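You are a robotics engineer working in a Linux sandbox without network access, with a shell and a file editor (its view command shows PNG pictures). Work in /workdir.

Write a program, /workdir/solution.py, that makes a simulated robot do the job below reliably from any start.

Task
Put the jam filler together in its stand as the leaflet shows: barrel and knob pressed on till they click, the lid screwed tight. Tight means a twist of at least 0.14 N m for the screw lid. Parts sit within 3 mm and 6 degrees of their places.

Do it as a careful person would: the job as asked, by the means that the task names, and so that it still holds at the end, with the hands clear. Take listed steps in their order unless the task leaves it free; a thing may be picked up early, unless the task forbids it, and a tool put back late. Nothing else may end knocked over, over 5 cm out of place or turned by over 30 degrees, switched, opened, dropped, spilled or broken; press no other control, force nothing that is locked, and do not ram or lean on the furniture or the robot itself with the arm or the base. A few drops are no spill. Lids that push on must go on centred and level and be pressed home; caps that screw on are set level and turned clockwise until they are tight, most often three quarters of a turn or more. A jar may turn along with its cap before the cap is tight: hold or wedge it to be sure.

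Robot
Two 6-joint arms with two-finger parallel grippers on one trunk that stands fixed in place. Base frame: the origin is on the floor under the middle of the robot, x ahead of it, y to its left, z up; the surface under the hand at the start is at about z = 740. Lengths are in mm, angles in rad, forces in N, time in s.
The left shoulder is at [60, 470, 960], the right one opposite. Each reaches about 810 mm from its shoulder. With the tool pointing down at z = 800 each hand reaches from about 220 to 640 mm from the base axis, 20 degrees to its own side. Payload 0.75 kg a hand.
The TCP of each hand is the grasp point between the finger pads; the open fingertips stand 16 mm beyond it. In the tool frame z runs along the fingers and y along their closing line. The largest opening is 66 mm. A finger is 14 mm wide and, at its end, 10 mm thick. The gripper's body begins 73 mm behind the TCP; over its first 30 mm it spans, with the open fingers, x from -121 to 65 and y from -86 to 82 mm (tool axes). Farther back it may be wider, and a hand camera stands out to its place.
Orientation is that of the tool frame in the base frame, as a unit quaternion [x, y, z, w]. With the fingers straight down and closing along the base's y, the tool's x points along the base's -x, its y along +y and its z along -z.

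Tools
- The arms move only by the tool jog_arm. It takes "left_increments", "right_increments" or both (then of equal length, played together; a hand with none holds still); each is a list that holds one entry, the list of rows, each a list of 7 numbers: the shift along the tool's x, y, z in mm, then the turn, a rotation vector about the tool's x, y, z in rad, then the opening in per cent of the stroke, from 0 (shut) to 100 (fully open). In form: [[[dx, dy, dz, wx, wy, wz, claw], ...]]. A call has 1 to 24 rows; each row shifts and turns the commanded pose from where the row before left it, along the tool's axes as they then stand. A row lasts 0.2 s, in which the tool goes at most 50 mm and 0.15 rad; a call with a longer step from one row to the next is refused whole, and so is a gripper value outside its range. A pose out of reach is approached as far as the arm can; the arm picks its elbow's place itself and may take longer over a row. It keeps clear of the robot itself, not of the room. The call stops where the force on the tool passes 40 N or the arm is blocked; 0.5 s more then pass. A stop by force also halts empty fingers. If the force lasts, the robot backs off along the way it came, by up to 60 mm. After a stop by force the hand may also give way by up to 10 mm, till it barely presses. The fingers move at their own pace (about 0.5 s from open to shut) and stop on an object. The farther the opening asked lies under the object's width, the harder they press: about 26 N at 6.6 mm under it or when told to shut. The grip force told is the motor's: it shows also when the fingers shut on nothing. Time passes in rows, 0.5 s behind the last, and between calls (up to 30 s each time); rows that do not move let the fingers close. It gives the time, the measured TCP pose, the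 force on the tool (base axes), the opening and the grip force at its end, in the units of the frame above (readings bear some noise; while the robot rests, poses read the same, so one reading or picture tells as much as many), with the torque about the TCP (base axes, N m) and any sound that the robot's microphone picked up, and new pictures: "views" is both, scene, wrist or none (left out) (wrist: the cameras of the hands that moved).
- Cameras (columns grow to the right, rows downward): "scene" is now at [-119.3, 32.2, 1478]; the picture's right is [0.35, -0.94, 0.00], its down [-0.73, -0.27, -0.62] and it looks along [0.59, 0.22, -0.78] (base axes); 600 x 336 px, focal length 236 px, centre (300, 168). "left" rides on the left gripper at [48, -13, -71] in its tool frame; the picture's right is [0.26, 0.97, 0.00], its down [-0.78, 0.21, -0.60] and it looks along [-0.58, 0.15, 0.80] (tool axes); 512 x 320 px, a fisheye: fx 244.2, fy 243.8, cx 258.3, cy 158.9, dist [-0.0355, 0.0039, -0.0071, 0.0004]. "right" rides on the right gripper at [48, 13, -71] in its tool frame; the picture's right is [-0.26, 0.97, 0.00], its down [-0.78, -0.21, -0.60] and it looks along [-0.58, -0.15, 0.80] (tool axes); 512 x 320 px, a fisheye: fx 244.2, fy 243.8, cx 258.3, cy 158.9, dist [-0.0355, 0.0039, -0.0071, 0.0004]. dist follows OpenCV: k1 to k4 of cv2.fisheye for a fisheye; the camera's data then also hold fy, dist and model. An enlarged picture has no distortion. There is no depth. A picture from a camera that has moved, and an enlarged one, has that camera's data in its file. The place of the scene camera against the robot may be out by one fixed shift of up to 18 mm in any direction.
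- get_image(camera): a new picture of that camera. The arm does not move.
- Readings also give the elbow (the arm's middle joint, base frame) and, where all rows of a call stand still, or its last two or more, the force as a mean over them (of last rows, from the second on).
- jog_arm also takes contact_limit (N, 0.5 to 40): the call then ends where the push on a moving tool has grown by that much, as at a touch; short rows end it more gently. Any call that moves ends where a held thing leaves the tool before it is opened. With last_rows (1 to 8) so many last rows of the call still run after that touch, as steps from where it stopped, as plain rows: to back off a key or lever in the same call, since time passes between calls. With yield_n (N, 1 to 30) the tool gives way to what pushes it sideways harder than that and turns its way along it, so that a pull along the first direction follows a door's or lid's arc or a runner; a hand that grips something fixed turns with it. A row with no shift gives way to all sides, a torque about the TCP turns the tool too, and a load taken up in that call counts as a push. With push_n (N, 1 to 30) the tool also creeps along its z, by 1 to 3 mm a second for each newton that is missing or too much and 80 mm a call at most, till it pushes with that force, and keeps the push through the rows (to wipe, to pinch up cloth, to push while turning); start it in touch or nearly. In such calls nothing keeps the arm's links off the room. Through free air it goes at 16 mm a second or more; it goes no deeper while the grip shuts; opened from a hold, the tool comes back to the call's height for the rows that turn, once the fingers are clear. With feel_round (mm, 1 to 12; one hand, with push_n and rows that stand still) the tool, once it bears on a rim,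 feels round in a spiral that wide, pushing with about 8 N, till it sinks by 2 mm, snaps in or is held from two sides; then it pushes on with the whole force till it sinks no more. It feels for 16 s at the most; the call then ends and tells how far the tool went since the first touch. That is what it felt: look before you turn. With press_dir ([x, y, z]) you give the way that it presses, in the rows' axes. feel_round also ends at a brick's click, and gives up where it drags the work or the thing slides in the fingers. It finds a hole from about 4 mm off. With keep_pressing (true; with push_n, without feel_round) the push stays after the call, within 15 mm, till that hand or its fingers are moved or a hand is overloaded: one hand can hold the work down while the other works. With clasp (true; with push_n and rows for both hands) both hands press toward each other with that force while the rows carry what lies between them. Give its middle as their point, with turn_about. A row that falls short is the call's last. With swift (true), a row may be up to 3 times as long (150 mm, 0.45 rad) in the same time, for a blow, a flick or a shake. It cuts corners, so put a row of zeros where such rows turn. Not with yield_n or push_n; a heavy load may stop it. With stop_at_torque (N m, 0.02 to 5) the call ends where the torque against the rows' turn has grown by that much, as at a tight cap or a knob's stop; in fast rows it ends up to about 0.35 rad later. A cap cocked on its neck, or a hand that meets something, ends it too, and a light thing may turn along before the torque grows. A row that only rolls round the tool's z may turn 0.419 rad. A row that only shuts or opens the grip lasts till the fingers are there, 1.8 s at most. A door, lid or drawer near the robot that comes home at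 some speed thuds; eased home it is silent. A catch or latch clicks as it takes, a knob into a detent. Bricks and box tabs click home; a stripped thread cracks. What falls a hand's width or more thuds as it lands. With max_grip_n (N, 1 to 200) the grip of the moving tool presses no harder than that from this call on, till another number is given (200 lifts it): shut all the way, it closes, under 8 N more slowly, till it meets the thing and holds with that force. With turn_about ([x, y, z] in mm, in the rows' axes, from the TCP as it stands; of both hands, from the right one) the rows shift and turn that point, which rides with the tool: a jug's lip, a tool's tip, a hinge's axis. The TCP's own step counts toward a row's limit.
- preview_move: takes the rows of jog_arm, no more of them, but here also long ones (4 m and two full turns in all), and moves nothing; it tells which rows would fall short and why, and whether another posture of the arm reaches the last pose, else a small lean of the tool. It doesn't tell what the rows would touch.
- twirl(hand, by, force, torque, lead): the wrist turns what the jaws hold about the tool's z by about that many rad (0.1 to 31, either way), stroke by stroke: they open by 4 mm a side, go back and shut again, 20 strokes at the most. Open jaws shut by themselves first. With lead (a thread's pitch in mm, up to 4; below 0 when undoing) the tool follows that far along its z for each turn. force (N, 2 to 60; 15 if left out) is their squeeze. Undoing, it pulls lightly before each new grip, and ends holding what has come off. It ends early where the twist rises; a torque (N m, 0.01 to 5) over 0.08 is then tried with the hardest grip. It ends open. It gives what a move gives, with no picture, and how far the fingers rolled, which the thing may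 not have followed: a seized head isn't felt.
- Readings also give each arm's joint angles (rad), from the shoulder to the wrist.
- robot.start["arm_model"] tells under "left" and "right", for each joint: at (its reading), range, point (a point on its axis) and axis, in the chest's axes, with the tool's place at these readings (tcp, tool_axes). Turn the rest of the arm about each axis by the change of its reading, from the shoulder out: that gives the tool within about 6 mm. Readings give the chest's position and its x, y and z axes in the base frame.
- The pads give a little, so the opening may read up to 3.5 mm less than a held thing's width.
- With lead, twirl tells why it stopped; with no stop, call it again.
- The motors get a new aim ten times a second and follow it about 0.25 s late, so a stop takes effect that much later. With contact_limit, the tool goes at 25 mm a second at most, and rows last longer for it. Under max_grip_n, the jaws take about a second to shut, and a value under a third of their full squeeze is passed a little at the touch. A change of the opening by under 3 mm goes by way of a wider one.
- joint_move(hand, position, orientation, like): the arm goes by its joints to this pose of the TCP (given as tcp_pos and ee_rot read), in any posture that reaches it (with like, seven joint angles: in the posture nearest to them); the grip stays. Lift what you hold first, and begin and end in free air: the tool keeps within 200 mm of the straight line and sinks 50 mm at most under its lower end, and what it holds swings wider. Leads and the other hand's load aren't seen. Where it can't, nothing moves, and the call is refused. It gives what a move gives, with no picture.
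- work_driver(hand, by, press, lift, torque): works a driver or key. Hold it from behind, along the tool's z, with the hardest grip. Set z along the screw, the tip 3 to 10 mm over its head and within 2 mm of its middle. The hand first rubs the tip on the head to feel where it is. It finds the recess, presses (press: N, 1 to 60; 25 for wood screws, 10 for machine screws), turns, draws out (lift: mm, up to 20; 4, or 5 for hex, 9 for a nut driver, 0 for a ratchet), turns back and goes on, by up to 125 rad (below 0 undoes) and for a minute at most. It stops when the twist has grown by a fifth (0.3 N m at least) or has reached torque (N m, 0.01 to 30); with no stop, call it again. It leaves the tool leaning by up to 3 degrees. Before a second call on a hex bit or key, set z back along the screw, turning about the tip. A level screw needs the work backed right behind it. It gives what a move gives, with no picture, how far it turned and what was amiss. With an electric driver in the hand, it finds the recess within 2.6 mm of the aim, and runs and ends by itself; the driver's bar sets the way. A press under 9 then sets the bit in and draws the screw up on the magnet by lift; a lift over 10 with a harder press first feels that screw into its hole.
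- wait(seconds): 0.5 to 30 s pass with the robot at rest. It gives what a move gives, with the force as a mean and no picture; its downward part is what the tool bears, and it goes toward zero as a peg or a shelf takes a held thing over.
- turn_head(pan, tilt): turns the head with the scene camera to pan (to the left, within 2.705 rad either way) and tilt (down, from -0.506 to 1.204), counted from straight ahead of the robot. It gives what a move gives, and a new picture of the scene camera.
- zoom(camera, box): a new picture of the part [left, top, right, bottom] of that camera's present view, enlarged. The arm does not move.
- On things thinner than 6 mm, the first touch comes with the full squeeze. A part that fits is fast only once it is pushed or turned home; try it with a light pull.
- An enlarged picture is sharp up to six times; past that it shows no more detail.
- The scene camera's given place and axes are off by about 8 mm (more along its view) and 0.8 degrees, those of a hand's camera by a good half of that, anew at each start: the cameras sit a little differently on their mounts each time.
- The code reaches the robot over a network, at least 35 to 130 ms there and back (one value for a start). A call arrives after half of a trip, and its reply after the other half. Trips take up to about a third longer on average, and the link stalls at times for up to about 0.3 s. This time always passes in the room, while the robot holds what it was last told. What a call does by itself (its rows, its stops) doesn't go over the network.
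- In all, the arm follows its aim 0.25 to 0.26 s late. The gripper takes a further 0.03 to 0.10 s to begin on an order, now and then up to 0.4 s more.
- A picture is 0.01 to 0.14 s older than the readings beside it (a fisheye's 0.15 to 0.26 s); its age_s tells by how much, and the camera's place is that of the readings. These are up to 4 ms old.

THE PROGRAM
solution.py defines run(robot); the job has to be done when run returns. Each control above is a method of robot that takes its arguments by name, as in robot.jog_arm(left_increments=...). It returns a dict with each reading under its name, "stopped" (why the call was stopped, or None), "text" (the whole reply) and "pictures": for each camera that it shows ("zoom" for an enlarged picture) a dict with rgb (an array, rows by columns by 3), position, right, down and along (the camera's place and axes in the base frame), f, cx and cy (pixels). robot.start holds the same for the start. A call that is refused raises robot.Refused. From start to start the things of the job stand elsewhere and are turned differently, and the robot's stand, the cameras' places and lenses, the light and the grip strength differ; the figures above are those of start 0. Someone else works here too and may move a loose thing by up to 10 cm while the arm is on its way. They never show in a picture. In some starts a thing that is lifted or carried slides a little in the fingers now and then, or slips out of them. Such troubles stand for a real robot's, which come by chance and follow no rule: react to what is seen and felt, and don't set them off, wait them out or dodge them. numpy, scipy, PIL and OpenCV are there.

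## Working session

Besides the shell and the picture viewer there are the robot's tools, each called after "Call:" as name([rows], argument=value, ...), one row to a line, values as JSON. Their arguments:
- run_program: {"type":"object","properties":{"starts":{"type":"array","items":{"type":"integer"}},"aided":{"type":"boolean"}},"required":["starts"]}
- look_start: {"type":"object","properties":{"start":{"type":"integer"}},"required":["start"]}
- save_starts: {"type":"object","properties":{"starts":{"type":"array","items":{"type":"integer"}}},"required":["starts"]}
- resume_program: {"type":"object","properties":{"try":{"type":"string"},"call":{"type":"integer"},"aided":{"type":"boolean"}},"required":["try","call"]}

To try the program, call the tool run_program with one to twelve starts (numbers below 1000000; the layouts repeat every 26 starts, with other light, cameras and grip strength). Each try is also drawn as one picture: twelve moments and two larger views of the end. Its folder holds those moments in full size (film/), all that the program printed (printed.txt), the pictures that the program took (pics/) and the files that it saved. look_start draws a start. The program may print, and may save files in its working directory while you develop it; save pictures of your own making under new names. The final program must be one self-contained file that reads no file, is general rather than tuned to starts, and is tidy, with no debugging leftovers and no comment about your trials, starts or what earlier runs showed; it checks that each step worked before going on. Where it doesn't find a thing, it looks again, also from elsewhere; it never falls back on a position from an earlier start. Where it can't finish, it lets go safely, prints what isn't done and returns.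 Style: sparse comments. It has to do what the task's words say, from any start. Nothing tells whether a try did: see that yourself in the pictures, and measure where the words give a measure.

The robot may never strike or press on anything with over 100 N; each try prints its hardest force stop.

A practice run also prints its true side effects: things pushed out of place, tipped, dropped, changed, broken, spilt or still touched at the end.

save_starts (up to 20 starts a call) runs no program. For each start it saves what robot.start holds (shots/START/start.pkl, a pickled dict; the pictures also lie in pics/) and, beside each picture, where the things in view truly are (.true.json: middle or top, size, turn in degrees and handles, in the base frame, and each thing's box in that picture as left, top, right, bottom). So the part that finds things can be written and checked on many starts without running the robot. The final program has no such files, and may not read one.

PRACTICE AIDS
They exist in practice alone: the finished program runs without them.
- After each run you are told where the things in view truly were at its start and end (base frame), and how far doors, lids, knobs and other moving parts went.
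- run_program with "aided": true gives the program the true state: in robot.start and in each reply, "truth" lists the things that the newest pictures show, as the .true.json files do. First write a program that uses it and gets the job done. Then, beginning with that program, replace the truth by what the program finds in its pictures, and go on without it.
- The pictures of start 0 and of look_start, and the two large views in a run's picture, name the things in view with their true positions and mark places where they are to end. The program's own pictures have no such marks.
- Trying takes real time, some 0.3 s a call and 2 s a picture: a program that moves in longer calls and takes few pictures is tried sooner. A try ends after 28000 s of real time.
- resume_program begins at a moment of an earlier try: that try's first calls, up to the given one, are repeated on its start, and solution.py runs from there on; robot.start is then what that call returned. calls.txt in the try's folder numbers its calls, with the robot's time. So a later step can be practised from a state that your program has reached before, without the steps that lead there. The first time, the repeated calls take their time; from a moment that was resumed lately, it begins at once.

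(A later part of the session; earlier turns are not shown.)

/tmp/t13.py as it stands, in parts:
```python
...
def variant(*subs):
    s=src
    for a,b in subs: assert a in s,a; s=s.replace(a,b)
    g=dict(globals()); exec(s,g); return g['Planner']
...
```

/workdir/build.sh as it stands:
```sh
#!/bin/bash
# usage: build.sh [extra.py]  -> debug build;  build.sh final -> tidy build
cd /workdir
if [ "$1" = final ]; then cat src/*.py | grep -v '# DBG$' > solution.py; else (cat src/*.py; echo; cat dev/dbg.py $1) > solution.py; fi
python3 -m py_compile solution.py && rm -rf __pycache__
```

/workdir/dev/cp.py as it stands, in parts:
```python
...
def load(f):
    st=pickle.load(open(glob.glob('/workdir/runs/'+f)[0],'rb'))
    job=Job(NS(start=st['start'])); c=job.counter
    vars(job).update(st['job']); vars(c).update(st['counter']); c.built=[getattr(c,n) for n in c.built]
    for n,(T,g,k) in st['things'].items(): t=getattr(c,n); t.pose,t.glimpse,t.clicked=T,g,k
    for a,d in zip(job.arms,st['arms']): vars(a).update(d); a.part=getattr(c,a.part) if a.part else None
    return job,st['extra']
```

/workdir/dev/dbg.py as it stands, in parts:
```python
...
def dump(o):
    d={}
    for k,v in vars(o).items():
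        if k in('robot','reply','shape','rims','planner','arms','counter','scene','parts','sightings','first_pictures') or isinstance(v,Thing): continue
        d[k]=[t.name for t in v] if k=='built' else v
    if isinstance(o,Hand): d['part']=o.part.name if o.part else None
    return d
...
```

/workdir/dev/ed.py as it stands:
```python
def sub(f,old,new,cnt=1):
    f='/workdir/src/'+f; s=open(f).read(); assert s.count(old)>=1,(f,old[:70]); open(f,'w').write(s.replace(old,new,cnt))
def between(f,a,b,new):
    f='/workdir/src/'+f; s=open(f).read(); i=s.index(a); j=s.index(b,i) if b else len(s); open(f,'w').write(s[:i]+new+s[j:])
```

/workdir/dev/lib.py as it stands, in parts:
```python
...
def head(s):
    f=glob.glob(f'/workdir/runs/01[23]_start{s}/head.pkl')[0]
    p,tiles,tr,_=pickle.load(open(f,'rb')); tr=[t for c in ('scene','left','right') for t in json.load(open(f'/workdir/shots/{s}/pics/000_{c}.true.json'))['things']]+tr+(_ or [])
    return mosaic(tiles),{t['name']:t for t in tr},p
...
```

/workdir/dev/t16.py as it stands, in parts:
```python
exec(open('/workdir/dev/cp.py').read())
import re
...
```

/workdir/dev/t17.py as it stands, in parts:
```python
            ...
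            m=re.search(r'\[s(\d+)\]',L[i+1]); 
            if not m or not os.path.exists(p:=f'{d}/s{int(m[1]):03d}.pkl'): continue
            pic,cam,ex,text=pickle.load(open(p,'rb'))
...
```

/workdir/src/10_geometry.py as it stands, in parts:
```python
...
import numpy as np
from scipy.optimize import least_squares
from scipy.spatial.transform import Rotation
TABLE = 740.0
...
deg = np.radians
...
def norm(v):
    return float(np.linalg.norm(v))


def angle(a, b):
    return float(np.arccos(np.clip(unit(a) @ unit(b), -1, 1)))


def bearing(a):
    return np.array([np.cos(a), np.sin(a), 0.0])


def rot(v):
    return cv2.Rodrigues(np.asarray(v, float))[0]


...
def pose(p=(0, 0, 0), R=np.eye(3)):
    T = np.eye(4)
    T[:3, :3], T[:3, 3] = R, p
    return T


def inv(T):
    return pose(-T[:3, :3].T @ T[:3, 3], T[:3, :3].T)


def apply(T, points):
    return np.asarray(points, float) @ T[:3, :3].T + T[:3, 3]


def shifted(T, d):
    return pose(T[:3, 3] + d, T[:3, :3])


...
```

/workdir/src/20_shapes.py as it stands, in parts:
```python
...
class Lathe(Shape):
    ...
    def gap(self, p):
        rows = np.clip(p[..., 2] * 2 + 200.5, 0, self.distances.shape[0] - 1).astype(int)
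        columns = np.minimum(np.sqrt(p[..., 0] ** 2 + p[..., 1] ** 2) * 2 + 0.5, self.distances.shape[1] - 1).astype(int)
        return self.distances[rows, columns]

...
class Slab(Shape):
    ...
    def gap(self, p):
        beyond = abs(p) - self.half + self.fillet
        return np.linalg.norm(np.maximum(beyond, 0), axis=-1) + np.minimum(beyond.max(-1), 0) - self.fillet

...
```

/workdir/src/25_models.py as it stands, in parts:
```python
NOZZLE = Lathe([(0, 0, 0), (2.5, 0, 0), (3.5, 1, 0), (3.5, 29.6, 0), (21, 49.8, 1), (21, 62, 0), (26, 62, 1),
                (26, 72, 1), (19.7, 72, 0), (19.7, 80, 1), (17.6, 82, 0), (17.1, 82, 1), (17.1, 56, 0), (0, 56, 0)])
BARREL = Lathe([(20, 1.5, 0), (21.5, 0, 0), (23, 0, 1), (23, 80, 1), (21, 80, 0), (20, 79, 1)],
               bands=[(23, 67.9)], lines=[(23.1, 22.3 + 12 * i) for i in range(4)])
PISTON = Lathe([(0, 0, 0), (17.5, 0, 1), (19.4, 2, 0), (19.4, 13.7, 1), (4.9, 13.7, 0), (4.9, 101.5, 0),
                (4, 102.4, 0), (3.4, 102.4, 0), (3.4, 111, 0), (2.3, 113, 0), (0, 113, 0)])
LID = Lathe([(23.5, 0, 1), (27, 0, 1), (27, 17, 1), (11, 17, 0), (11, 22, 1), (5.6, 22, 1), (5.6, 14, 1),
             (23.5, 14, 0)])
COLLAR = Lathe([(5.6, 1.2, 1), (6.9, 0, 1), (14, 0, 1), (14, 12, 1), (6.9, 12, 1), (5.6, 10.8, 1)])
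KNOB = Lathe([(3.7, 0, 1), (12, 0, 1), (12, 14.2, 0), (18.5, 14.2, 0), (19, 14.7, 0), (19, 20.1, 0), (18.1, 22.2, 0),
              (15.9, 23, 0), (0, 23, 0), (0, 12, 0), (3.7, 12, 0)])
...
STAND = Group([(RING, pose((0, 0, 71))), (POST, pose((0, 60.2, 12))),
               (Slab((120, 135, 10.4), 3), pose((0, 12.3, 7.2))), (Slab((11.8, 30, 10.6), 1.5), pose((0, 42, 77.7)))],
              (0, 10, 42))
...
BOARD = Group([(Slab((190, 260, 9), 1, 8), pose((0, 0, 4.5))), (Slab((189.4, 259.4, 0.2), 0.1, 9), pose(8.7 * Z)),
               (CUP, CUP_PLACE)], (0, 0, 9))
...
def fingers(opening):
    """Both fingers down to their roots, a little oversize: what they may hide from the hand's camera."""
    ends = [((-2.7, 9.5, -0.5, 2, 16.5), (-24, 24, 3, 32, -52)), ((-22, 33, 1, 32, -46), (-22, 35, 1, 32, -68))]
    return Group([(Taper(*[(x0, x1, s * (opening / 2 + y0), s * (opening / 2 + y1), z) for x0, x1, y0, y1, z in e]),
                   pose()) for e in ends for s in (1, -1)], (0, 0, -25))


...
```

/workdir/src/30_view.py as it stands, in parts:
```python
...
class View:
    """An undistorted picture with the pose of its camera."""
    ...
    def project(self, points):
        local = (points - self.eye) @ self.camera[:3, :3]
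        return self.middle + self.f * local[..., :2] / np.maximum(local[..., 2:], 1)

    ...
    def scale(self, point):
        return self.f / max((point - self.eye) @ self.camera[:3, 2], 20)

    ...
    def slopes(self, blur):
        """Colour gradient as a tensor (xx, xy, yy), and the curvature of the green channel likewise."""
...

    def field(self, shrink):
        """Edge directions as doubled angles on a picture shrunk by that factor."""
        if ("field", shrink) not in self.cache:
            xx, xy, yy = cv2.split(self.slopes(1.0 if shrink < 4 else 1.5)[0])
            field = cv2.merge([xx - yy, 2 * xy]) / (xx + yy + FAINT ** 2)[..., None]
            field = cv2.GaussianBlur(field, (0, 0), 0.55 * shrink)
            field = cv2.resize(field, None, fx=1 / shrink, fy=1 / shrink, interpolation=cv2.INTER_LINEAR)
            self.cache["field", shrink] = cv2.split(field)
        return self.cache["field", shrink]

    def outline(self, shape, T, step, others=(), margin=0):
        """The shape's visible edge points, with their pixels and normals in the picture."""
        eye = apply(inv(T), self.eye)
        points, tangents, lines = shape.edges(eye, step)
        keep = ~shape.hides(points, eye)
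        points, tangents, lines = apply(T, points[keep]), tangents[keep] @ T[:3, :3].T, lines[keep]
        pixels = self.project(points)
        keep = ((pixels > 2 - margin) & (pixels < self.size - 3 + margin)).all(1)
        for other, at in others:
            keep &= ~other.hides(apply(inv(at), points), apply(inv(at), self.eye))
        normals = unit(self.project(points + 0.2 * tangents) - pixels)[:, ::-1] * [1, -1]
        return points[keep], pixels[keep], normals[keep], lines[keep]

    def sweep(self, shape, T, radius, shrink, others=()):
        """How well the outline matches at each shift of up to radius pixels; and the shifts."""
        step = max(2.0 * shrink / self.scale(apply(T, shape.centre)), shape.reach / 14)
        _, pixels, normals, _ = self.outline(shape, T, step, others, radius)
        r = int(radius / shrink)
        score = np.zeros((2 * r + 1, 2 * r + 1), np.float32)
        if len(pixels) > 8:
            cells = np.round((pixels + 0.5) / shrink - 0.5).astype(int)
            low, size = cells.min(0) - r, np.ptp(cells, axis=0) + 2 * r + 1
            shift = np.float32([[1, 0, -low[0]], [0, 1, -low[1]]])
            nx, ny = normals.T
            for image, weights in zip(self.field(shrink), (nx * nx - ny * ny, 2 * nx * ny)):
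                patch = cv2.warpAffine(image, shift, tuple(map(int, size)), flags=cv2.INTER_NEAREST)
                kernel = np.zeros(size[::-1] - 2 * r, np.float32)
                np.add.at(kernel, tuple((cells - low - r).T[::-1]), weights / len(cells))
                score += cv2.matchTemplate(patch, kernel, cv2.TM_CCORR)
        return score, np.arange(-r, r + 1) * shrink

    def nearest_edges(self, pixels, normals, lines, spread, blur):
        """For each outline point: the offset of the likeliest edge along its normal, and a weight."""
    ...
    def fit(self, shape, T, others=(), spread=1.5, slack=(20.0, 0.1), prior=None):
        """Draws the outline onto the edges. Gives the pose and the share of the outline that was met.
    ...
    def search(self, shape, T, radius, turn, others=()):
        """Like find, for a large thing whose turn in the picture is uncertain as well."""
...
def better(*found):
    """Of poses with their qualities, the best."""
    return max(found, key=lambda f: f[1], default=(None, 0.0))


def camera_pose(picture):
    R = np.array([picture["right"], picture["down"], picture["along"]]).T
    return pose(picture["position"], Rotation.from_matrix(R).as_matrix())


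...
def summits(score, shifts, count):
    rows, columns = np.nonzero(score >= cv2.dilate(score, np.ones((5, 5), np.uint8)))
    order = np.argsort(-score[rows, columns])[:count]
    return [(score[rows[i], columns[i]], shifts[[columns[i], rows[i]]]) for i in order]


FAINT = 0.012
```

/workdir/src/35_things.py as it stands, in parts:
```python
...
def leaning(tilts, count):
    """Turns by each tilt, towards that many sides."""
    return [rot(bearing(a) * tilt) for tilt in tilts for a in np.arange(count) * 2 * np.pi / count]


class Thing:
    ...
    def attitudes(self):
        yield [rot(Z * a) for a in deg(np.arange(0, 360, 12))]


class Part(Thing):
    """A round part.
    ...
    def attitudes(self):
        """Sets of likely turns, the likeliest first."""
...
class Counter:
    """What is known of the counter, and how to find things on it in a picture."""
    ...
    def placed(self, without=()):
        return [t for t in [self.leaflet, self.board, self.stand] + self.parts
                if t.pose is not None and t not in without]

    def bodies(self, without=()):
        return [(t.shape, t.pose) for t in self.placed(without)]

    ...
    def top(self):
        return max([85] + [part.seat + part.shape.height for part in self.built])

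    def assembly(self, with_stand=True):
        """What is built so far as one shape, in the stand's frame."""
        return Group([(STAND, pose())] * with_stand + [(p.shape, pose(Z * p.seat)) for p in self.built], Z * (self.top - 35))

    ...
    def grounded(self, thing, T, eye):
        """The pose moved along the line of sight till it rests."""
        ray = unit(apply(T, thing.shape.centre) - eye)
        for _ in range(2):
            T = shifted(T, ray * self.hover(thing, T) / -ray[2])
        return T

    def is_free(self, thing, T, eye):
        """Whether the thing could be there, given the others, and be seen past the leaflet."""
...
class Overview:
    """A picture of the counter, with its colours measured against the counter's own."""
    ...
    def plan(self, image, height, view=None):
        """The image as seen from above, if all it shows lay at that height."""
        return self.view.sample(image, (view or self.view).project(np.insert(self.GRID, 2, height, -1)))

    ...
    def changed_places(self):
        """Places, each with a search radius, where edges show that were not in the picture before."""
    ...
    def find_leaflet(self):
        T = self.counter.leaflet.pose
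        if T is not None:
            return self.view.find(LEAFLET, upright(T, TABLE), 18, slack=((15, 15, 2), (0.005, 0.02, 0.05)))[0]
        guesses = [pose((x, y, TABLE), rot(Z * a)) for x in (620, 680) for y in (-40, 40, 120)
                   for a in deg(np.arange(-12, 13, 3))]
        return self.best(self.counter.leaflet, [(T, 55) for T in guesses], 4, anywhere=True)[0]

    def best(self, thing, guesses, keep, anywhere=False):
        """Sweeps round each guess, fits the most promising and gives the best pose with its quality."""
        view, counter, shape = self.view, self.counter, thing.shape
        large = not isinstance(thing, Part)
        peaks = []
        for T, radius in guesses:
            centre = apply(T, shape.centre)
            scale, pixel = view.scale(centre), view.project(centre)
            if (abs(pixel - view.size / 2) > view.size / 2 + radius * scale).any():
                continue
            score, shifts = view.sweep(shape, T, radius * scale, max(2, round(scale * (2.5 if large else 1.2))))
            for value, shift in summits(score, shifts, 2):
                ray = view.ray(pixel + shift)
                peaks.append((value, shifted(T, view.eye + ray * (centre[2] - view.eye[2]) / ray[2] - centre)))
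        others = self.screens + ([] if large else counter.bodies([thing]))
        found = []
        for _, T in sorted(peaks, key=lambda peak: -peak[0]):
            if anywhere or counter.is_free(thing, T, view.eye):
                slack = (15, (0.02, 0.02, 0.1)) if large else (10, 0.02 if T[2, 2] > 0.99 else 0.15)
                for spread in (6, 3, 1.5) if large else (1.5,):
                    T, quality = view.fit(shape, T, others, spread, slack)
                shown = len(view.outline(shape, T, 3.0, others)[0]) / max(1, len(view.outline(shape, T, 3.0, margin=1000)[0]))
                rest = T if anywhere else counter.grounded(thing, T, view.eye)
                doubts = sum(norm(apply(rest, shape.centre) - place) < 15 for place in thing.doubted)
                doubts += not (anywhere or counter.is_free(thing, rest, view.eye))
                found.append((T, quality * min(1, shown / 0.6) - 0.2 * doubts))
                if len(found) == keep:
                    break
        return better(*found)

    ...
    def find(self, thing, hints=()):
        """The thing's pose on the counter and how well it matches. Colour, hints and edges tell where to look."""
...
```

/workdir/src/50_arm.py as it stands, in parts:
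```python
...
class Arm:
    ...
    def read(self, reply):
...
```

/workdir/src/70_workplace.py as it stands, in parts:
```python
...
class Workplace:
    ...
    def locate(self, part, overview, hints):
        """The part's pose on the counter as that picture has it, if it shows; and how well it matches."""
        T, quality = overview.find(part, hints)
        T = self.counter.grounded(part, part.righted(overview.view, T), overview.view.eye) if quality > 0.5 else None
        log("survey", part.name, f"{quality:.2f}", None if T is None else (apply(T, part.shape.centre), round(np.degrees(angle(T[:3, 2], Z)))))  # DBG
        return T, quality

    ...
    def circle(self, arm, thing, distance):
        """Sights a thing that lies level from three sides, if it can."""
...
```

```bash
cd /workdir; export OMP_NUM_THREADS=1; cat > /tmp/e.py <<'E'
exec(open('/workdir/dev/ed.py').read())
between('35_things.py','    lying: its tilt on its side','        self.seat, self.entry','''    tilts: those at which it comes to rest; it is laid down at the first, or tipped into that from one of tipping.
    seat: its height in the stand; it first meets the rest by entry higher, and stands less than proud higher
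    before it is home. grips: (height, width), the first for fitting it, with the hand leaning within leans.
    pusher: the opening with which the fingertips bear on its top. skew: how far askew it can be taken when it lies.
    """

    def __init__(self, name, shape, colour, heart, tilts, seat, entry, proud, grips, leans, pusher,
                 tipping=(), skew=0, clicks=False):
        super().__init__(name, shape, colour, heart)
        self.lying, self.tilts, self.tipping = deg(tilts[0]), deg(tilts), deg(tipping)
''')
between('35_things.py','''        yield [np.eye(3)]
        if self.shape.height''','    def righted','''        count = 12 if self.shape.height < 30 else 30 if self.shape.height < 100 else 60
        yield [np.eye(3)]
        yield leaning(self.tilts, count) + [rot(X * np.pi)]
        yield leaning(deg([30, 50, 90, 110, 150]), min(count, 18))

''')
between('35_things.py','        self.nozzle = Part(','        self.parts = [','''        self.nozzle = Part("nozzle", NOZZLE, None, 55, [70, 129], seat=23, entry=22, proud=9,
                           grips=[(69, 52), (17, 7)], leans=(15, 45), pusher=26, tipping=[98])
        self.barrel = Part("barrel", BARREL, None, 40, [90], seat=95, entry=10, proud=8.5,
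                           grips=[(62, 46), (40, 46), (18, 46)], leans=(5, 25), pusher=31, skew=20, clicks=True)
        self.piston = Part("piston", PISTON, "blue", 8, [99, 86, 110], seat=105, entry=70, proud=6,
                           grips=[(86, 9.8), (55, 9.8), (32, 9.8)], leans=(5, 25), pusher=0, skew=36)
        self.lid = Part("lid", LID, "white", 14, [90, 15, 30, 45], seat=163, entry=41, proud=10.5,
                        grips=[(11, 54), (15, 54)], leans=(5, 35), pusher=30)
        self.collar = Part("collar", COLLAR, "yellow", 7, [90, 15, 30, 45], seat=185, entry=33, proud=8,
                           grips=[(9.5, 28), (12.5, 28)], leans=(5, 35), pusher=17)
        self.knob = Part("knob", KNOB, "red", 18, [63, 15, 30, 45, 90], seat=207, entry=11, proud=8.5,
                         grips=[(18, 38), (7, 24)], leans=(15, 35), pusher=8, tipping=[82], clicks=True)
''')
E
python3 /tmp/e.py; ./build.sh; cat dev/cp.py; cat > dev/t20.py <<'E'
exec(open('/workdir/dev/cp.py').read())
# usage: run_start checkpoint shot part  -> locate the part in that survey picture
d,cp,n,name=sys.argv[1:5]
job,ex=load(f'{d}/cp{cp}*'); c=job.counter; part=getattr(c,name)
p,cam,_,_=pickle.load(open(f'/workdir/runs/{d}/s{int(n):03d}.pkl','rb')); f=pickle.load(open(f'/workdir/runs/{d}/s001.pkl','rb'))[0]
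v=View(p,cam); o=Overview(v,c,before=View(f,job.head@camera_pose(f))); part.pose=None; part.doubted=[]
t0=time.time(); T,q=job.locate(part,o,o.changed_places()); print(q,time.time()-t0,T)
if T is not None:
    part.pose=T; print(job.planner.plan(part)[1])
E
ls runs/040_start158/cp* | head -3; grep -n "\[s" runs/040_start154/log.txt | sed -n 17,20p; ls runs/040_start154/cp* | sed -n 3,4p
```

```text
exec(open('/workdir/dev/lib.py').read())
from types import SimpleNamespace as NS
_d=open('/workdir/dev/dbg.py').read().replace("open('log.txt','a')","sys.stdout"); exec(_d)
def shot(*a,**k): pass
def checkpoint(*a,**k): pass
def load(f):
    st=pickle.load(open(glob.glob('/workdir/runs/'+f)[0],'rb'))
    job=Job(NS(start=st['start'])); c=job.counter
    vars(job).update(st['job']); vars(c).update(st['counter']); c.built=[getattr(c,n) for n in c.built]
    for n,(T,g,k) in st['things'].items(): t=getattr(c,n); t.pose,t.glimpse,t.clicked=T,g,k
    for a,d in zip(job.arms,st['arms']): vars(a).update(d); a.part=getattr(c,a.part) if a.part else None
    return job,st['extra']
runs/040_start158/cp059_calibrated.pkl
runs/040_start158/cp064_trouble.pkl
runs/040_start158/cp081_trouble.pkl
66:#    [s17]
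109:#    [s18]
112:#    [s19]
115:#    [s20]
runs/040_start154/cp094_trouble.pkl
runs/040_start154/cp143_nozzle.pkl
```

```bash
cd /workdir; export OMP_NUM_THREADS=1; python3 dev/t20.py 040_start158 064 15 nozzle 2>&1 | grep -v change & python3 dev/t20.py 040_start154 094 18 nozzle 2>&1 | grep -v change; wait; sed -n 108,116p runs/040_start154/log.txt; python3 - <<'E'
import pickle,numpy as np,cv2
a=pickle.load(open('/workdir/runs/040_start154/s018.pkl','rb'))[0]['rgb']; b=pickle.load(open('/workdir/runs/040_start154/s019.pkl','rb'))[0]['rgb']
cv2.imwrite('/tmp/a.png',np.hstack([a[160:672,600:1400],b[:512,:512]])[...,::-1])
E
```

```text
 survey nozzle 0.45 None
0.45006333525581754 56.02199721336365 None
 survey nozzle 0.39 None
0.39049996510332297 61.66517400741577 None
#   change [298.   2.] 0.09
#    [s18]
 SEEK nozzle right [344. -18. 760.]
 survey nozzle 0.76 (array([346.8,   8.8, 757.2]), 70)
#    [s19]
 plan nozzle: right grip 0 lean -60 cost 0.2+0.3+12.9 (array([459.9, -42.7, 743.1]), array([-0.9,  0.2,  0.3]))
 sight nozzle 0.70 [ 0.1 -1.  -0.8] tilt 69.6 hover -0.8
#    [s20]
#   settle [-1.8  0.4 -2.6] [-0.1  0.2  0. ]
```

```bash
cd /workdir; export OMP_NUM_THREADS=1; cat > /tmp/t.py <<'E'
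exec(open('/workdir/dev/cp.py').read())
job,ex=load('040_start158/cp064*'); c=job.counter; part=c.nozzle; part.pose=None; part.doubted=[]
ims=[]
for n in (15,18,19):
    p,cam,_,_=pickle.load(open(f'/workdir/runs/040_start158/s{n:03d}.pkl','rb')); v=View(p,cam); o=Overview(v,c)
    res=[]
    for tilt in (120,129,138):
        g=[(c.grounded(part,pose(np.array([635,362,760])-R@part.heart,R),v.eye),40) for R in leaning(deg([tilt]),30)]
        res.append(o.best(part,g,10,anywhere=True))
    T,q=better(*res); G=c.grounded(part,T,v.eye)
    print(n,[round(r[1],2) for r in res],np.degrees(angle(T[:3,2],Z)),apply(T,part.heart),apply(G,part.heart),c.is_free(part,G,v.eye),c.leaflet.pose[:3,3],c.leaflet.pose[:2,0]*100)
    core=np.maximum(np.vstack([apply(G,part.heart),apply(G,part.core)]),(-np.inf,-np.inf,TABLE+13))
    print([(t.name,round(t.shape.gap(apply(inv(t.pose),core)).min())) for t in c.placed([part])])
    im=v.rgb.astype(np.uint8).copy(); P,px,nn,l=v.outline(NOZZLE,T,1.3,()); of,w=v.nearest_edges(px,nn,l,1.4,1.0)
    cen=px.mean(0).astype(int); h=120; big=cv2.resize(cv2.getRectSubPix(im,(2*h,2*h),tuple(map(float,cen))),None,fx=2.5,fy=2.5,interpolation=cv2.INTER_CUBIC)
    for pp,ww in zip(px,w): cv2.circle(big,tuple(np.round((pp-cen+h)*2.5).astype(int)),1,(0,255,0) if ww>0.3 else (255,0,255),-1)
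    ims.append(big)
cv2.imwrite('/tmp/b.png',np.hstack(ims)[...,::-1])
E
python3 /tmp/t.py
```

```text
15 [np.float64(0.56), np.float64(0.58), np.float64(0.31)] 127.97302713909257 [627.9 363.3 773.5] [630.7 364.7 771. ] True [627.5 113.5 740. ] [100.  -2.]
[('leaflet', 30), ('board', 75), ('stand', 100), ('barrel', 100), ('piston', 100), ('lid', 100), ('collar', 100), ('knob', 100)]
18 [np.float64(0.64), np.float64(0.63), np.float64(0.37)] 127.5915465713719 [630.1 365.3 769.7] [629.2 365.6 771. ] True [627.5 113.5 740. ] [100.  -2.]
[('leaflet', 32), ('board', 73), ('stand', 100), ('barrel', 100), ('piston', 100), ('lid', 100), ('collar', 100), ('knob', 100)]
19 [np.float64(0.57), np.float64(0.57), np.float64(0.35)] 126.90895737609056 [629.2 364.2 769.9] [628.3 364.4 771. ] True [627.5 113.5 740. ] [100.  -2.]
[('leaflet', 31), ('board', 72), ('stand', 100), ('barrel', 100), ('piston', 100), ('lid', 100), ('collar', 100), ('knob', 100)]
```

View /tmp/b.png

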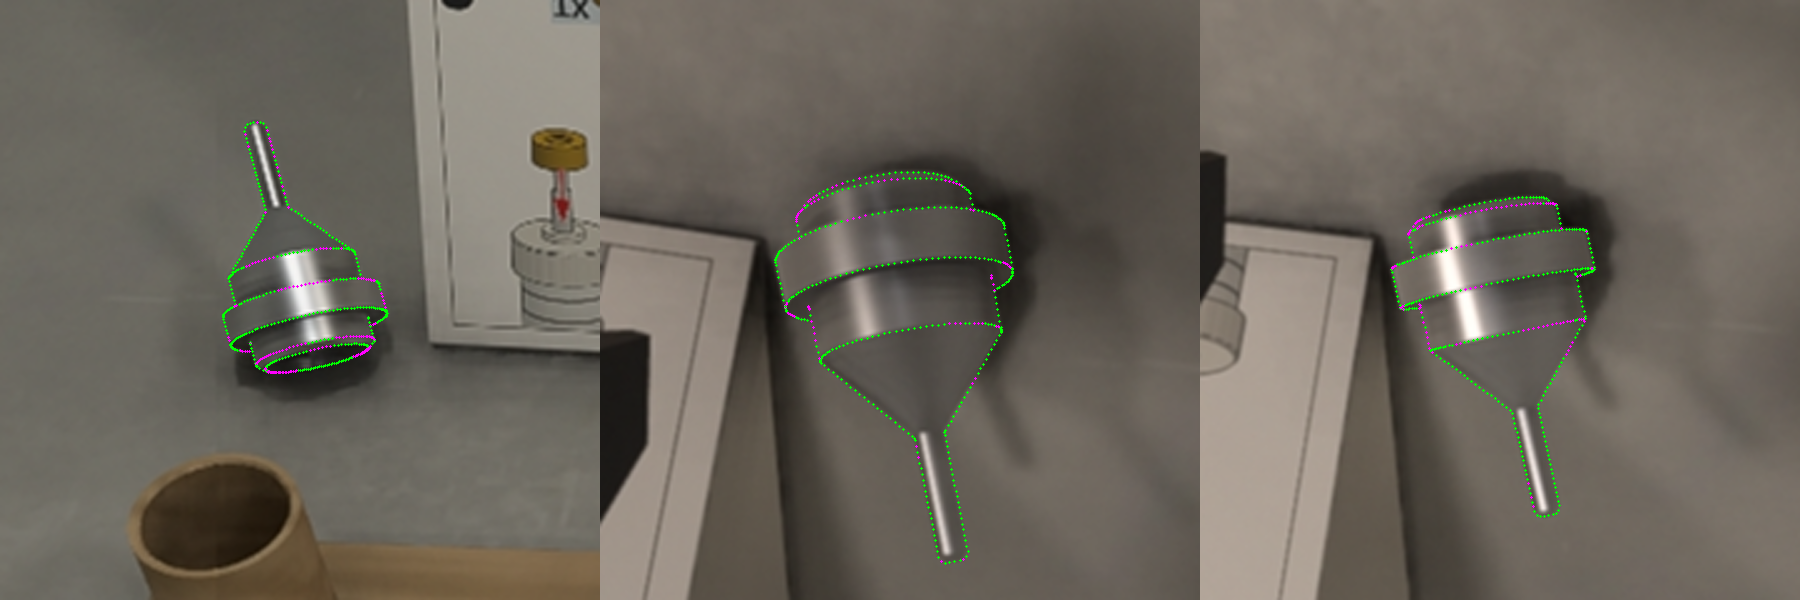

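View /tmp/a.png

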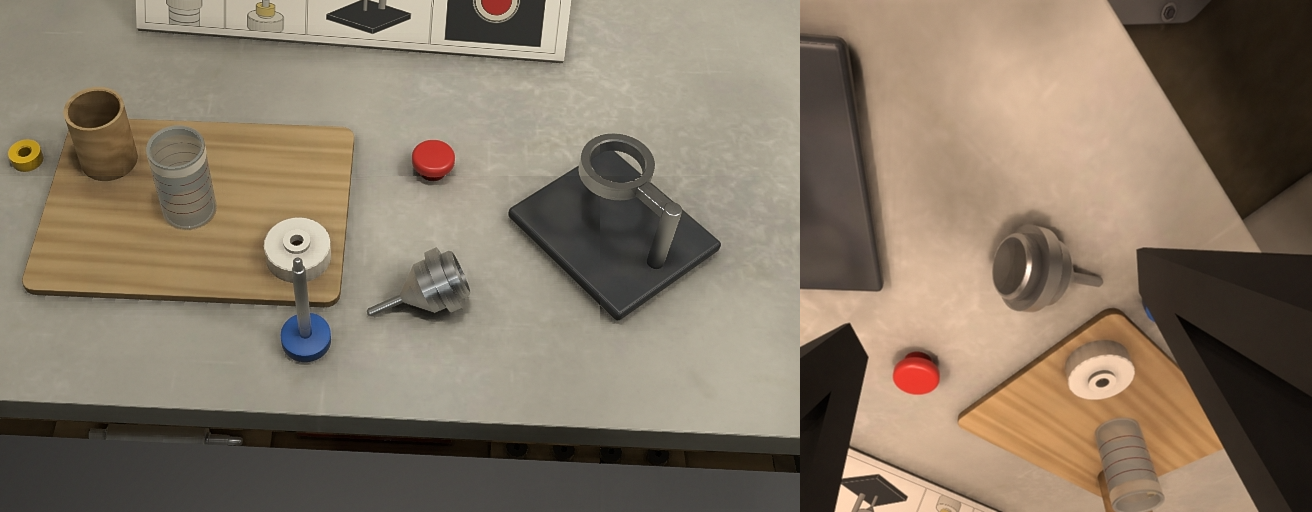

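```bash
cd /workdir; export OMP_NUM_THREADS=1; cat > /tmp/t.py <<'E'
exec(open('/workdir/dev/cp.py').read())
def log(*a,**k): pass
for d,cp,n,true in (('040_start158','064',15,(630,365,771)),('040_start154','094',18,(346,9,760))):
    job,ex=load(f'{d}/cp{cp}*'); c=job.counter; part=c.nozzle; part.pose=None; part.doubted=[]
    p,cam,_,_=pickle.load(open(f'/workdir/runs/{d}/s{n:03d}.pkl','rb')); v=View(p,cam); f=pickle.load(open(f'/workdir/runs/{d}/s001.pkl','rb'))[0]
    o=Overview(v,c,before=View(f,job.head@camera_pose(f))); places=o.changed_places(); print([q[0][:2] for q in places])
    att=list(part.attitudes())[1]; peaks=[]; shape=NOZZLE
    for pl,radius in places:
        for R in att:
            T=c.grounded(part,pose(pl-R@part.heart,R),v.eye); centre=apply(T,shape.centre); scale,pixel=v.scale(centre),v.project(centre)
            score,shifts=v.sweep(shape,T,radius*scale,max(2,round(scale*1.2)))
            for value,shift in summits(score,shifts,2):
                ray=v.ray(pixel+shift); peaks.append((value,shifted(T,v.eye+ray*(centre[2]-v.eye[2])/ray[2]-centre)))
    peaks.sort(key=lambda p:-p[0]); k=0
    for val,T in peaks:
        if c.is_free(part,T,v.eye):
            k+=1; near=norm(apply(T,part.heart)-true)<15
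            if k<14 or near and k<200:
                F,q=v.fit(shape,T,c.bodies([part]),1.5,(10,0.15)); print(k,f'{val:.2f}',apply(T,part.heart).round(),round(np.degrees(angle(T[:3,2],Z))),round(np.degrees(np.arctan2(T[1,2],T[0,2]))),f'{q:.2f}','<<'*near)
                if near and q>0.55: break
E
python3 /tmp/t.py | head -60
```

```text
[array([640., 374.]), array([590., 370.]), array([690., 386.]), array([618., 328.]), array([730., 416.]), array([670., 334.])]
1 0.40 [539. 374. 762.] 70 -138 0.06 
2 0.40 [605. 356. 771.] 129 18 0.32 
3 0.39 [535. 374. 762.] 70 -126 0.33 
4 0.39 [605. 354. 771.] 129 6 0.33 
5 0.38 [607. 355. 771.] 129 30 0.25 
6 0.37 [608. 354. 771.] 129 30 0.32 
7 0.37 [541. 373. 762.] 70 -150 0.28 
8 0.37 [607. 354. 771.] 129 30 0.27 
9 0.36 [607. 358. 771.] 129 6 0.29 
10 0.36 [608. 353. 771.] 129 30 0.33 
11 0.36 [605. 356. 771.] 129 18 0.32 
12 0.36 [605. 355. 771.] 129 6 0.32 
13 0.36 [541. 373. 762.] 70 -162 0.24 
28 0.33 [619. 359. 767.] 180 -90 0.33 <<
32 0.31 [618. 359. 771.] 129 -162 0.39 <<
34 0.31 [619. 359. 767.] 180 -90 0.33 <<
37 0.31 [630. 365. 771.] 129 -162 0.58 <<
[array([344., -18.]), array([340.,  32.]), array([392.,  -4.]), array([298.,   2.])]
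1 0.39 [343.  -6. 771.] 129 -42 0.25 
2 0.39 [345.  -5. 771.] 129 -54 0.31 
3 0.38 [344.  -5. 771.] 129 -42 0.26 
4 0.38 [345.  -5. 771.] 129 -42 0.28 
5 0.36 [348.  -5. 771.] 129 -42 0.26 
6 0.36 [345.  -5. 771.] 129 -54 0.31 
7 0.36 [341.  -5. 771.] 129 -30 0.29 
8 0.36 [345.  -6. 771.] 129 -54 0.31 
9 0.34 [348.  -5. 771.] 129 -54 0.32 
10 0.33 [342.  -7. 771.] 129 -30 0.28 
11 0.32 [345. -15. 771.] 129 30 0.25 
12 0.32 [358.  -7. 762.] 70 -150 0.29 
13 0.31 [342. -13. 771.] 129 18 0.29 
75 0.26 [344.   0. 771.] 129 -174 0.18 <<
99 0.25 [339.   4. 771.] 129 -30 0.20 <<
109 0.24 [350.   0. 771.] 129 -162 0.21 <<
142 0.23 [350.  -5. 762.] 70 -78 0.30 <<
```

```bash
cd /workdir; export OMP_NUM_THREADS=1; cat > dev/t21.py <<'E'
# collect re-survey cases: (dir, checkpoint, shot, part in work, true heart position or None)
import glob,re,os,pickle,numpy as np
out=[]
for f in sorted(glob.glob('runs/0[2-9]*/log.txt')):
    L=open(f).read().split('\n'); d=os.path.basename(os.path.dirname(f))
    for i,l in enumerate(L):
        if not l.startswith(' checkpoint trouble'): continue
        cp=int(l.split()[-1]); shot=None; part=None; nxt=None
        for k in L[i::-1]:
            if k.startswith(' plan '): part=k.split()[1][:-1]; break
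        for j in range(i+1,min(len(L),i+200)):
            if 'TROUBLE' in L[j]: break
            if shot is None and (m:=re.search(r'\[s(\d+)\]',L[j])): shot=int(m[1])
            if L[j].startswith(f' sight {part} ') and float(L[j].split()[2])>0.58:
                nxt=int(re.search(r'\[s(\d+)\]',L[j+1])[1]); sh=np.array(re.findall(r'\[([^\]]*)\]',L[j])[0].split(),float); tilt=float(L[j].split('tilt')[1].split()[0]); break
        p=f'runs/{d}/s{shot or 0:03d}.pkl'
        if not os.path.exists(p) or not glob.glob(f'runs/{d}/cp{cp:03d}_trouble*') or not os.path.exists(f'runs/{d}/s001.pkl') or pickle.load(open(p,'rb'))[3]!='survey': continue
        if pickle.load(open(f'runs/{d}/s001.pkl','rb'))[3]!='survey': continue
        if nxt:
            T=pickle.load(open(f'runs/{d}/s{nxt:03d}.pkl','rb'))[2][0].copy(); T[:3,3]+=sh; out.append((d,cp,shot,part,T,tilt))
pickle.dump(out,open('dev/cases.pkl','wb'))
import collections; print(collections.Counter((o[3],round(o[5]/10)*10) for o in out))
E
python3 dev/t21.py
```

```text
Counter({('nozzle', 70): 12, ('collar', 0): 12, ('barrel', 0): 11, ('lid', 0): 10, ('barrel', 90): 7, ('knob', 0): 5, ('piston', 100): 4, ('piston', 90): 4, ('nozzle', 180): 3, ('piston', 0): 2, ('collar', 100): 2, ('nozzle', 80): 2, ('knob', 10): 1, ('collar', 80): 1, ('knob', 60): 1, ('nozzle', 0): 1})
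```

```bash
cd /workdir; export OMP_NUM_THREADS=1; cat > dev/t22.py <<'E'
# re-survey benchmark: t22.py k n [parts]
exec(open('/workdir/dev/cp.py').read())
def log(*a,**k): pass
if os.path.exists('/tmp/variant.py'): exec(open('/tmp/variant.py').read())
C=pickle.load(open('/workdir/dev/cases.pkl','rb'))
R=rot(bearing(deg(-162+90))*deg(128)); C.append(('040_start158',64,15,'nozzle',pose(np.array([630,365,771.])-R@(55*Z),R),128))
C=[c for c in C if len(sys.argv)<4 or c[3] in sys.argv[3:]][int(sys.argv[1])::int(sys.argv[2])]
for d,cp,n,name,TT,tilt in C:
    job,ex=load(f'{d}/cp{cp:03d}_tr*'); c=job.counter; part=getattr(c,name); part.pose=None; part.doubted=[]
    p,cam,_,_=pickle.load(open(f'/workdir/runs/{d}/s{n:03d}.pkl','rb')); v=View(p,cam); f=pickle.load(open(f'/workdir/runs/{d}/s001.pkl','rb'))[0]
    o=Overview(v,c,before=View(f,job.head@camera_pose(f))); c.leaflet.pose=o.find_leaflet(); t0=time.time()
    T,q=o.find(part,o.changed_places()); dt=time.time()-t0
    if T is None: print(d,cp,name,round(tilt),'NONE !!'); continue
    T=c.grounded(part,T,v.eye); e=norm((apply(T,part.shape.centre)-apply(TT,part.shape.centre))[:2]); a=np.degrees(angle(T[:3,2],TT[:3,2]))
    if name in('barrel','collar'): a=min(a,180-a)
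    print(d,cp,name,round(tilt),f'q{q:.2f} e{e:.0f} a{a:.0f} {dt:.0f}s','!!'*bool(e>14 or a>20 or q<=0.5),flush=True)
E
rm -f /tmp/variant.py; cat > dev/b22.sh <<'E'
cd /workdir; export OMP_NUM_THREADS=1; python3 dev/t22.py 0 2 $@ > /tmp/a.txt 2>&1 & python3 dev/t22.py 1 2 $@ > /tmp/b.txt 2>&1; wait; sort /tmp/a.txt /tmp/b.txt > /tmp/c.txt
grep '!!\|Error' /tmp/c.txt; echo "cases $(wc -l < /tmp/c.txt) bad $(grep -c '!!' /tmp/c.txt) time $(grep -o ' [0-9]*s' /tmp/c.txt | tr -d 's' | paste -sd+ | python3 -c 'print(eval(input()))')"
E
bash dev/b22.sh nozzle barrel; cut -d' ' -f1,3-5,8 /tmp/c.txt | tr '\n' ';'
```

```text
035_start121 92 nozzle 78 q0.50 e258 a77 47s !!
039_start144 245 barrel 0 q0.47 e482 a51 31s !!
040_start154 94 nozzle 70 q0.45 e89 a69 40s !!
040_start158 64 nozzle 128 q0.39 e431 a129 40s !!
cases 37 bad 4 time 441
028_start13 nozzle 69 q0.73 4s;035_start116 barrel 91 q0.73 3s;035_start116 nozzle 69 q0.77 5s;035_start117 nozzle 70 q0.76 4s;035_start117 barrel 1 q0.74 1s;035_start118 barrel 0 q0.81 2s;035_start119 barrel 1 q0.73 1s;035_start120 nozzle 69 q0.75 4s;035_start120 barrel 90 q0.69 9s;035_start121 nozzle 1 q0.71 11s;035_start121 nozzle 78 q0.50 47s;035_start122 barrel 91 q0.64 15s;035_start122 nozzle 68 q0.61 46s;035_start124 barrel 90 q0.69 8s;035_start124 nozzle 69 q0.76 4s;035_start125 barrel 90 q0.78 3s;035_start125 nozzle 180 q0.83 6s;035_start126 nozzle 77 q0.70 4s;035_start126 barrel 90 q0.75 5s;035_start126 nozzle 69 q0.67 9s;035_start127 barrel 1 q0.79 1s;035_start127 nozzle 69 q0.61 47s;036_start128 barrel 0 q0.74 1s;036_start134 barrel 0 q0.77 2s;036_start136 barrel 1 q0.84 1s;038_start143 barrel 0 q0.72 1s;038_start144 barrel 90 q0.68 9s;038_start146 barrel 1 q0.72 1s;038_start146 nozzle 69 q0.66 14s;038_start150 nozzle 180 q0.76 6s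;039_start144 nozzle 179 q0.79 5s;039_start144 barrel 0 q0.47 31s;040_start154 nozzle 70 q0.73 4s;040_start154 nozzle 70 q0.45 40s;040_start155 barrel 0 q0.74 1s;040_start158 nozzle 128 q0.39 40s;040_start159 nozzle 68 q0.59 46s;
```

```bash
cd /workdir; export OMP_NUM_THREADS=1; cat > dev/t23.py <<'E'
exec(open('/workdir/dev/cp.py').read())
def log(*a,**k): pass
C=pickle.load(open('/workdir/dev/cases.pkl','rb'))
R=rot(bearing(deg(-162+90))*deg(128)); C.append(('040_start158',64,15,'nozzle',pose(np.array([630,365,771.])-R@(55*Z),R),128))
C=[c for c in C if c[3]=='nozzle' and 30<c[5]<150][int(sys.argv[1])::2]
def bins(v,reach):
    if ('b',reach) not in v.cache:
        xx,xy,yy=cv2.split(v.slopes(1.0)[0]); out=[]
        for a in np.arange(12)*np.pi/12:
            nx,ny=np.cos(a),np.sin(a); p=xx*nx*nx+2*xy*nx*ny+yy*ny*ny; s=np.maximum(p-4*(xx+yy-p),0); s=(s/(s+FAINT**2)).astype(np.float32)
            if reach: s=cv2.dilate(s,np.ones((reach,reach)))
            s=s-cv2.GaussianBlur(s,(0,0),5)*BG
            out.append(cv2.resize(s,None,fx=.5,fy=.5,interpolation=cv2.INTER_AREA))
        v.cache['b',reach]=out
    return v.cache['b',reach]
def sweep2(v,shape,T,radius,reach):
    _,px,nn,_=v.outline(shape,T,3.5,(),radius); r=int(radius/2); B=bins(v,reach)
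    cells=np.round((px+.5)/2-.5).astype(int); k=np.round(np.arctan2(nn[:,1],nn[:,0])/np.pi*12).astype(int)%12
    score=np.zeros((2*r+1,2*r+1),np.float32)
    for (x,y),b in zip(cells,k):
        if r<=x<B[0].shape[1]-r-1 and r<=y<B[0].shape[0]-r-1: score+=B[b][y-r:y+r+1,x-r:x+r+1]
    return score/len(px),np.arange(-r,r+1)*2
for d,cp,n,name,TT,tilt in C:
    job,ex=load(f'{d}/cp{cp:03d}_tr*'); c=job.counter; part=c.nozzle; part.pose=None; shape=NOZZLE
    p,cam,_,_=pickle.load(open(f'/workdir/runs/{d}/s{n:03d}.pkl','rb')); v=View(p,cam); f=pickle.load(open(f'/workdir/runs/{d}/s001.pkl','rb'))[0]
    o=Overview(v,c,before=View(f,job.head@camera_pose(f))); places=o.changed_places()[:3]; line=f'{d} {tilt:.0f}: '
    for count,mode,BG in ((30,2,0),(60,2,0),(30,4,0),(30,'b0',0),(30,'b3',0),(30,'b0',.6),(60,'b0',.6)):
        peaks=[]; v.cache={k:x for k,x in v.cache.items() if not(isinstance(k,tuple) and k[0]=='b')}
        for pl,radius in places:
            for R in leaning(part.tilts,count):
                T=c.grounded(part,pose(pl-R@part.heart,R),v.eye); centre=apply(T,shape.centre); scale,pixel=v.scale(centre),v.project(centre)
                score,shifts=v.sweep(shape,T,radius*scale,mode) if isinstance(mode,int) else sweep2(v,shape,T,radius*scale,int(mode[1]))
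                for value,shift in summits(score,shifts,2):
                    ray=v.ray(pixel+shift); peaks.append((value,shifted(T,v.eye+ray*(centre[2]-v.eye[2])/ray[2]-centre)))
        peaks.sort(key=lambda p:-p[0]); kept=[]; rank='--'
        for val,T in peaks[:300]:
            if any(norm(apply(T,part.heart)-apply(K,part.heart))<5 and angle(T[:3,2],K[:3,2])<deg(15) for K in kept) or not c.is_free(part,T,v.eye): continue
            kept.append(T)
            if norm((apply(T,shape.centre)-apply(TT,shape.centre))[:2])<14 and angle(T[:3,2],TT[:3,2])<deg(22):
                if v.fit(shape,T,c.bodies([part]),1.5,(10,0.15))[1]>0.52: rank=len(kept); break
        line+=f'{rank:>4}'
    print(line,flush=True)
E
python3 dev/t23.py 0 > /tmp/a.txt 2>&1 & python3 dev/t23.py 1 > /tmp/b.txt 2>&1; wait; echo "30/2 60/2 30/4 b0 b3 b0bg 60b0bg"; sort /tmp/a.txt /tmp/b.txt
```

```text
30/2 60/2 30/4 b0 b3 b0bg 60b0bg
028_start13 69:    1   1   1   1   1   1   1
035_start116 69:    1   1   1   1   1   1   1
035_start117 70:    1   1   3   1   1   1   1
035_start120 69:    1   1   2   1   1   1   1
035_start121 78:   13  20  32   1   1   1   1
035_start122 68:    1   1  15   1   1   1   1
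035_start124 69:    1   1   1   1   1   1   1
035_start126 69:    1   1   1   1   1   1   1
035_start126 77:    1   1   1   1   1   1   1
035_start127 69:    1   1   9   1   1   1   1
038_start146 69:    1   1   2   1   1   1   1
040_start154 70:    1   1   2   1   1   1   1
040_start154 70:   --   2  --  --  --   2   1
040_start158 128:   18   9  46   6   1   4   1
040_start159 68:    1   1  33   1   1   1   1
```

```bash
cd /workdir; export OMP_NUM_THREADS=1; cat > /tmp/e.py <<'E'
exec(open('/workdir/dev/ed.py').read())
between('30_view.py','    def field(','    def outline(','''    def field(self, shrink):
        """How far edges stand out in each of twelve directions, on a picture shrunk by that factor."""
        if ("field", shrink) not in self.cache:
            xx, xy, yy = cv2.split(self.slopes(1.0 if shrink < 4 else 1.5)[0])
            layers = self.cache["field", shrink] = []
            for c, s, _ in np.float32([bearing(a) for a in np.arange(12) * np.pi / 12]):
                power = np.maximum(5 * (c * c * xx + 2 * c * s * xy + s * s * yy) - 4 * (xx + yy), 0)
                layer = cv2.GaussianBlur(power / (power + FAINT ** 2), (0, 0), 0.45 * shrink)
                layer = cv2.resize(layer, None, fx=1 / shrink, fy=1 / shrink, interpolation=cv2.INTER_LINEAR)
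                layers.append(layer - 0.6 * cv2.GaussianBlur(layer, (0, 0), 2.5))
        return self.cache["field", shrink]

''')
between('30_view.py','''            nx, ny = normals.T
            for image, weights''','        return score, np.arange(-r','''            patches = np.array([cv2.warpAffine(layer, shift, size.tolist(), flags=cv2.INTER_NEAREST) for layer in self.field(shrink)])
            directions = np.round(np.arctan2(normals[:, 1], normals[:, 0]) * 12 / np.pi).astype(int) % 12
            x, y = (cells - cells.min(0)).T
            score = sliding_window_view(patches, score.shape, axis=(1, 2))[directions, y, x].mean(0)
''')
sub('10_geometry.py','from scipy.optimize','from numpy.lib.stride_tricks import sliding_window_view\nfrom scipy.optimize')
sub('35_things.py','''        count = 12 if self.shape.height < 30 else 30 if self.shape.height < 100 else 60
''','''        count = 12 if self.shape.height < 30 else 60
''')
sub('35_things.py','min(count, 18)','min(count, 24)')
sub('35_things.py','''        found = []
        for _, T in sorted(peaks, key=lambda peak: -peak[0]):
            if anywhere or counter.is_free(thing, T, view.eye):
''','''        found, tried = [], []
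        for _, T in sorted(peaks, key=lambda peak: -peak[0]):
            marks = apply(T, shape.centre + 20 * (np.eye(3) if large else np.outer((0, 1), Z)))
            if all(abs(marks - other).max() > 3.5 for other in tried) and (anywhere or counter.is_free(thing, T, view.eye)):
                tried.append(marks)
''')
E
python3 /tmp/e.py; ./build.sh; cat > dev/t24.py <<'E'
# hand-picture regression, old sweep (bak/src_040) against new
exec(open('/workdir/dev/lib.py').read())
import glob,re,os
def log(*a,**k): pass
src=open('/workdir/bak/src_040/30_view.py').read(); ns=dict(globals()); exec(src,ns); Old=ns['View']
rng=np.random.default_rng(0); res={}
for f in sorted(glob.glob('runs/03[68]*/log.txt')+glob.glob('runs/040*/log.txt'))[int(sys.argv[1])::4]:
    L=open(f).read().split('\n'); d=os.path.dirname(f); c=Counter(); name=None
    for i,l in enumerate(L):
        if l.startswith(' plan '): name=l.split()[1][:-1]
        m=re.search(r'\[s(\d+)\]',l)
        if not m: continue
        pic,cam,ex,text=pickle.load(open(f'{d}/s{int(m[1]):03d}.pkl','rb')); kind=text.split()[0]
        if kind not in('sight','load','assembly','calibrate') or float(text.split()[1])<0.5 or (kind!='calibrate' and rng.random()<0.5): continue
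        off=rng.normal(size=3)*(7,7,3)*(0.4 if kind=='load' else 1); out=[]
        for V in (Old,View):
            v=V(pic,cam)
            if kind=='calibrate':
                shape=STAND if 'right' in L[i-1] else BOARD; T,q=v.search(shape,shifted(ex[0],off),60,deg(6),())
            else:
                oth=[(fingers(ex[2]),ex[1])]; part=getattr(c,name); c.built=c.parts[:c.parts.index(part)]
                shape=c.assembly() if kind=='assembly' else part.shape
                T,q=v.find(shape,shifted(ex[0],off),12 if kind=='load' else 25,oth,slack=(25,(0.02,0.02,0.04) if kind=='assembly' else 0.15))
            out.append(q)
        res.setdefault(kind,[]).append(out)
        if abs(out[0]-out[1])>0.08: print(d[5:],m[1],text,name,np.round(out,2).tolist())
for k,r in res.items(): r=np.array(r); print(k,len(r),r.mean(0).round(3).tolist(),'old worse',(r[:,0]<r[:,1]-.05).sum(),'new worse',(r[:,1]<r[:,0]-.05).sum())
E
python3 dev/t24.py 0 > /tmp/a.txt 2>&1 & python3 dev/t24.py 1 > /tmp/b.txt 2>&1; wait; cat /tmp/a.txt /tmp/b.txt | tail -50
```

```text
Still running in the background as job /tmp/bash_jobs.1000/87725a2b1ada (pid 5711).
```

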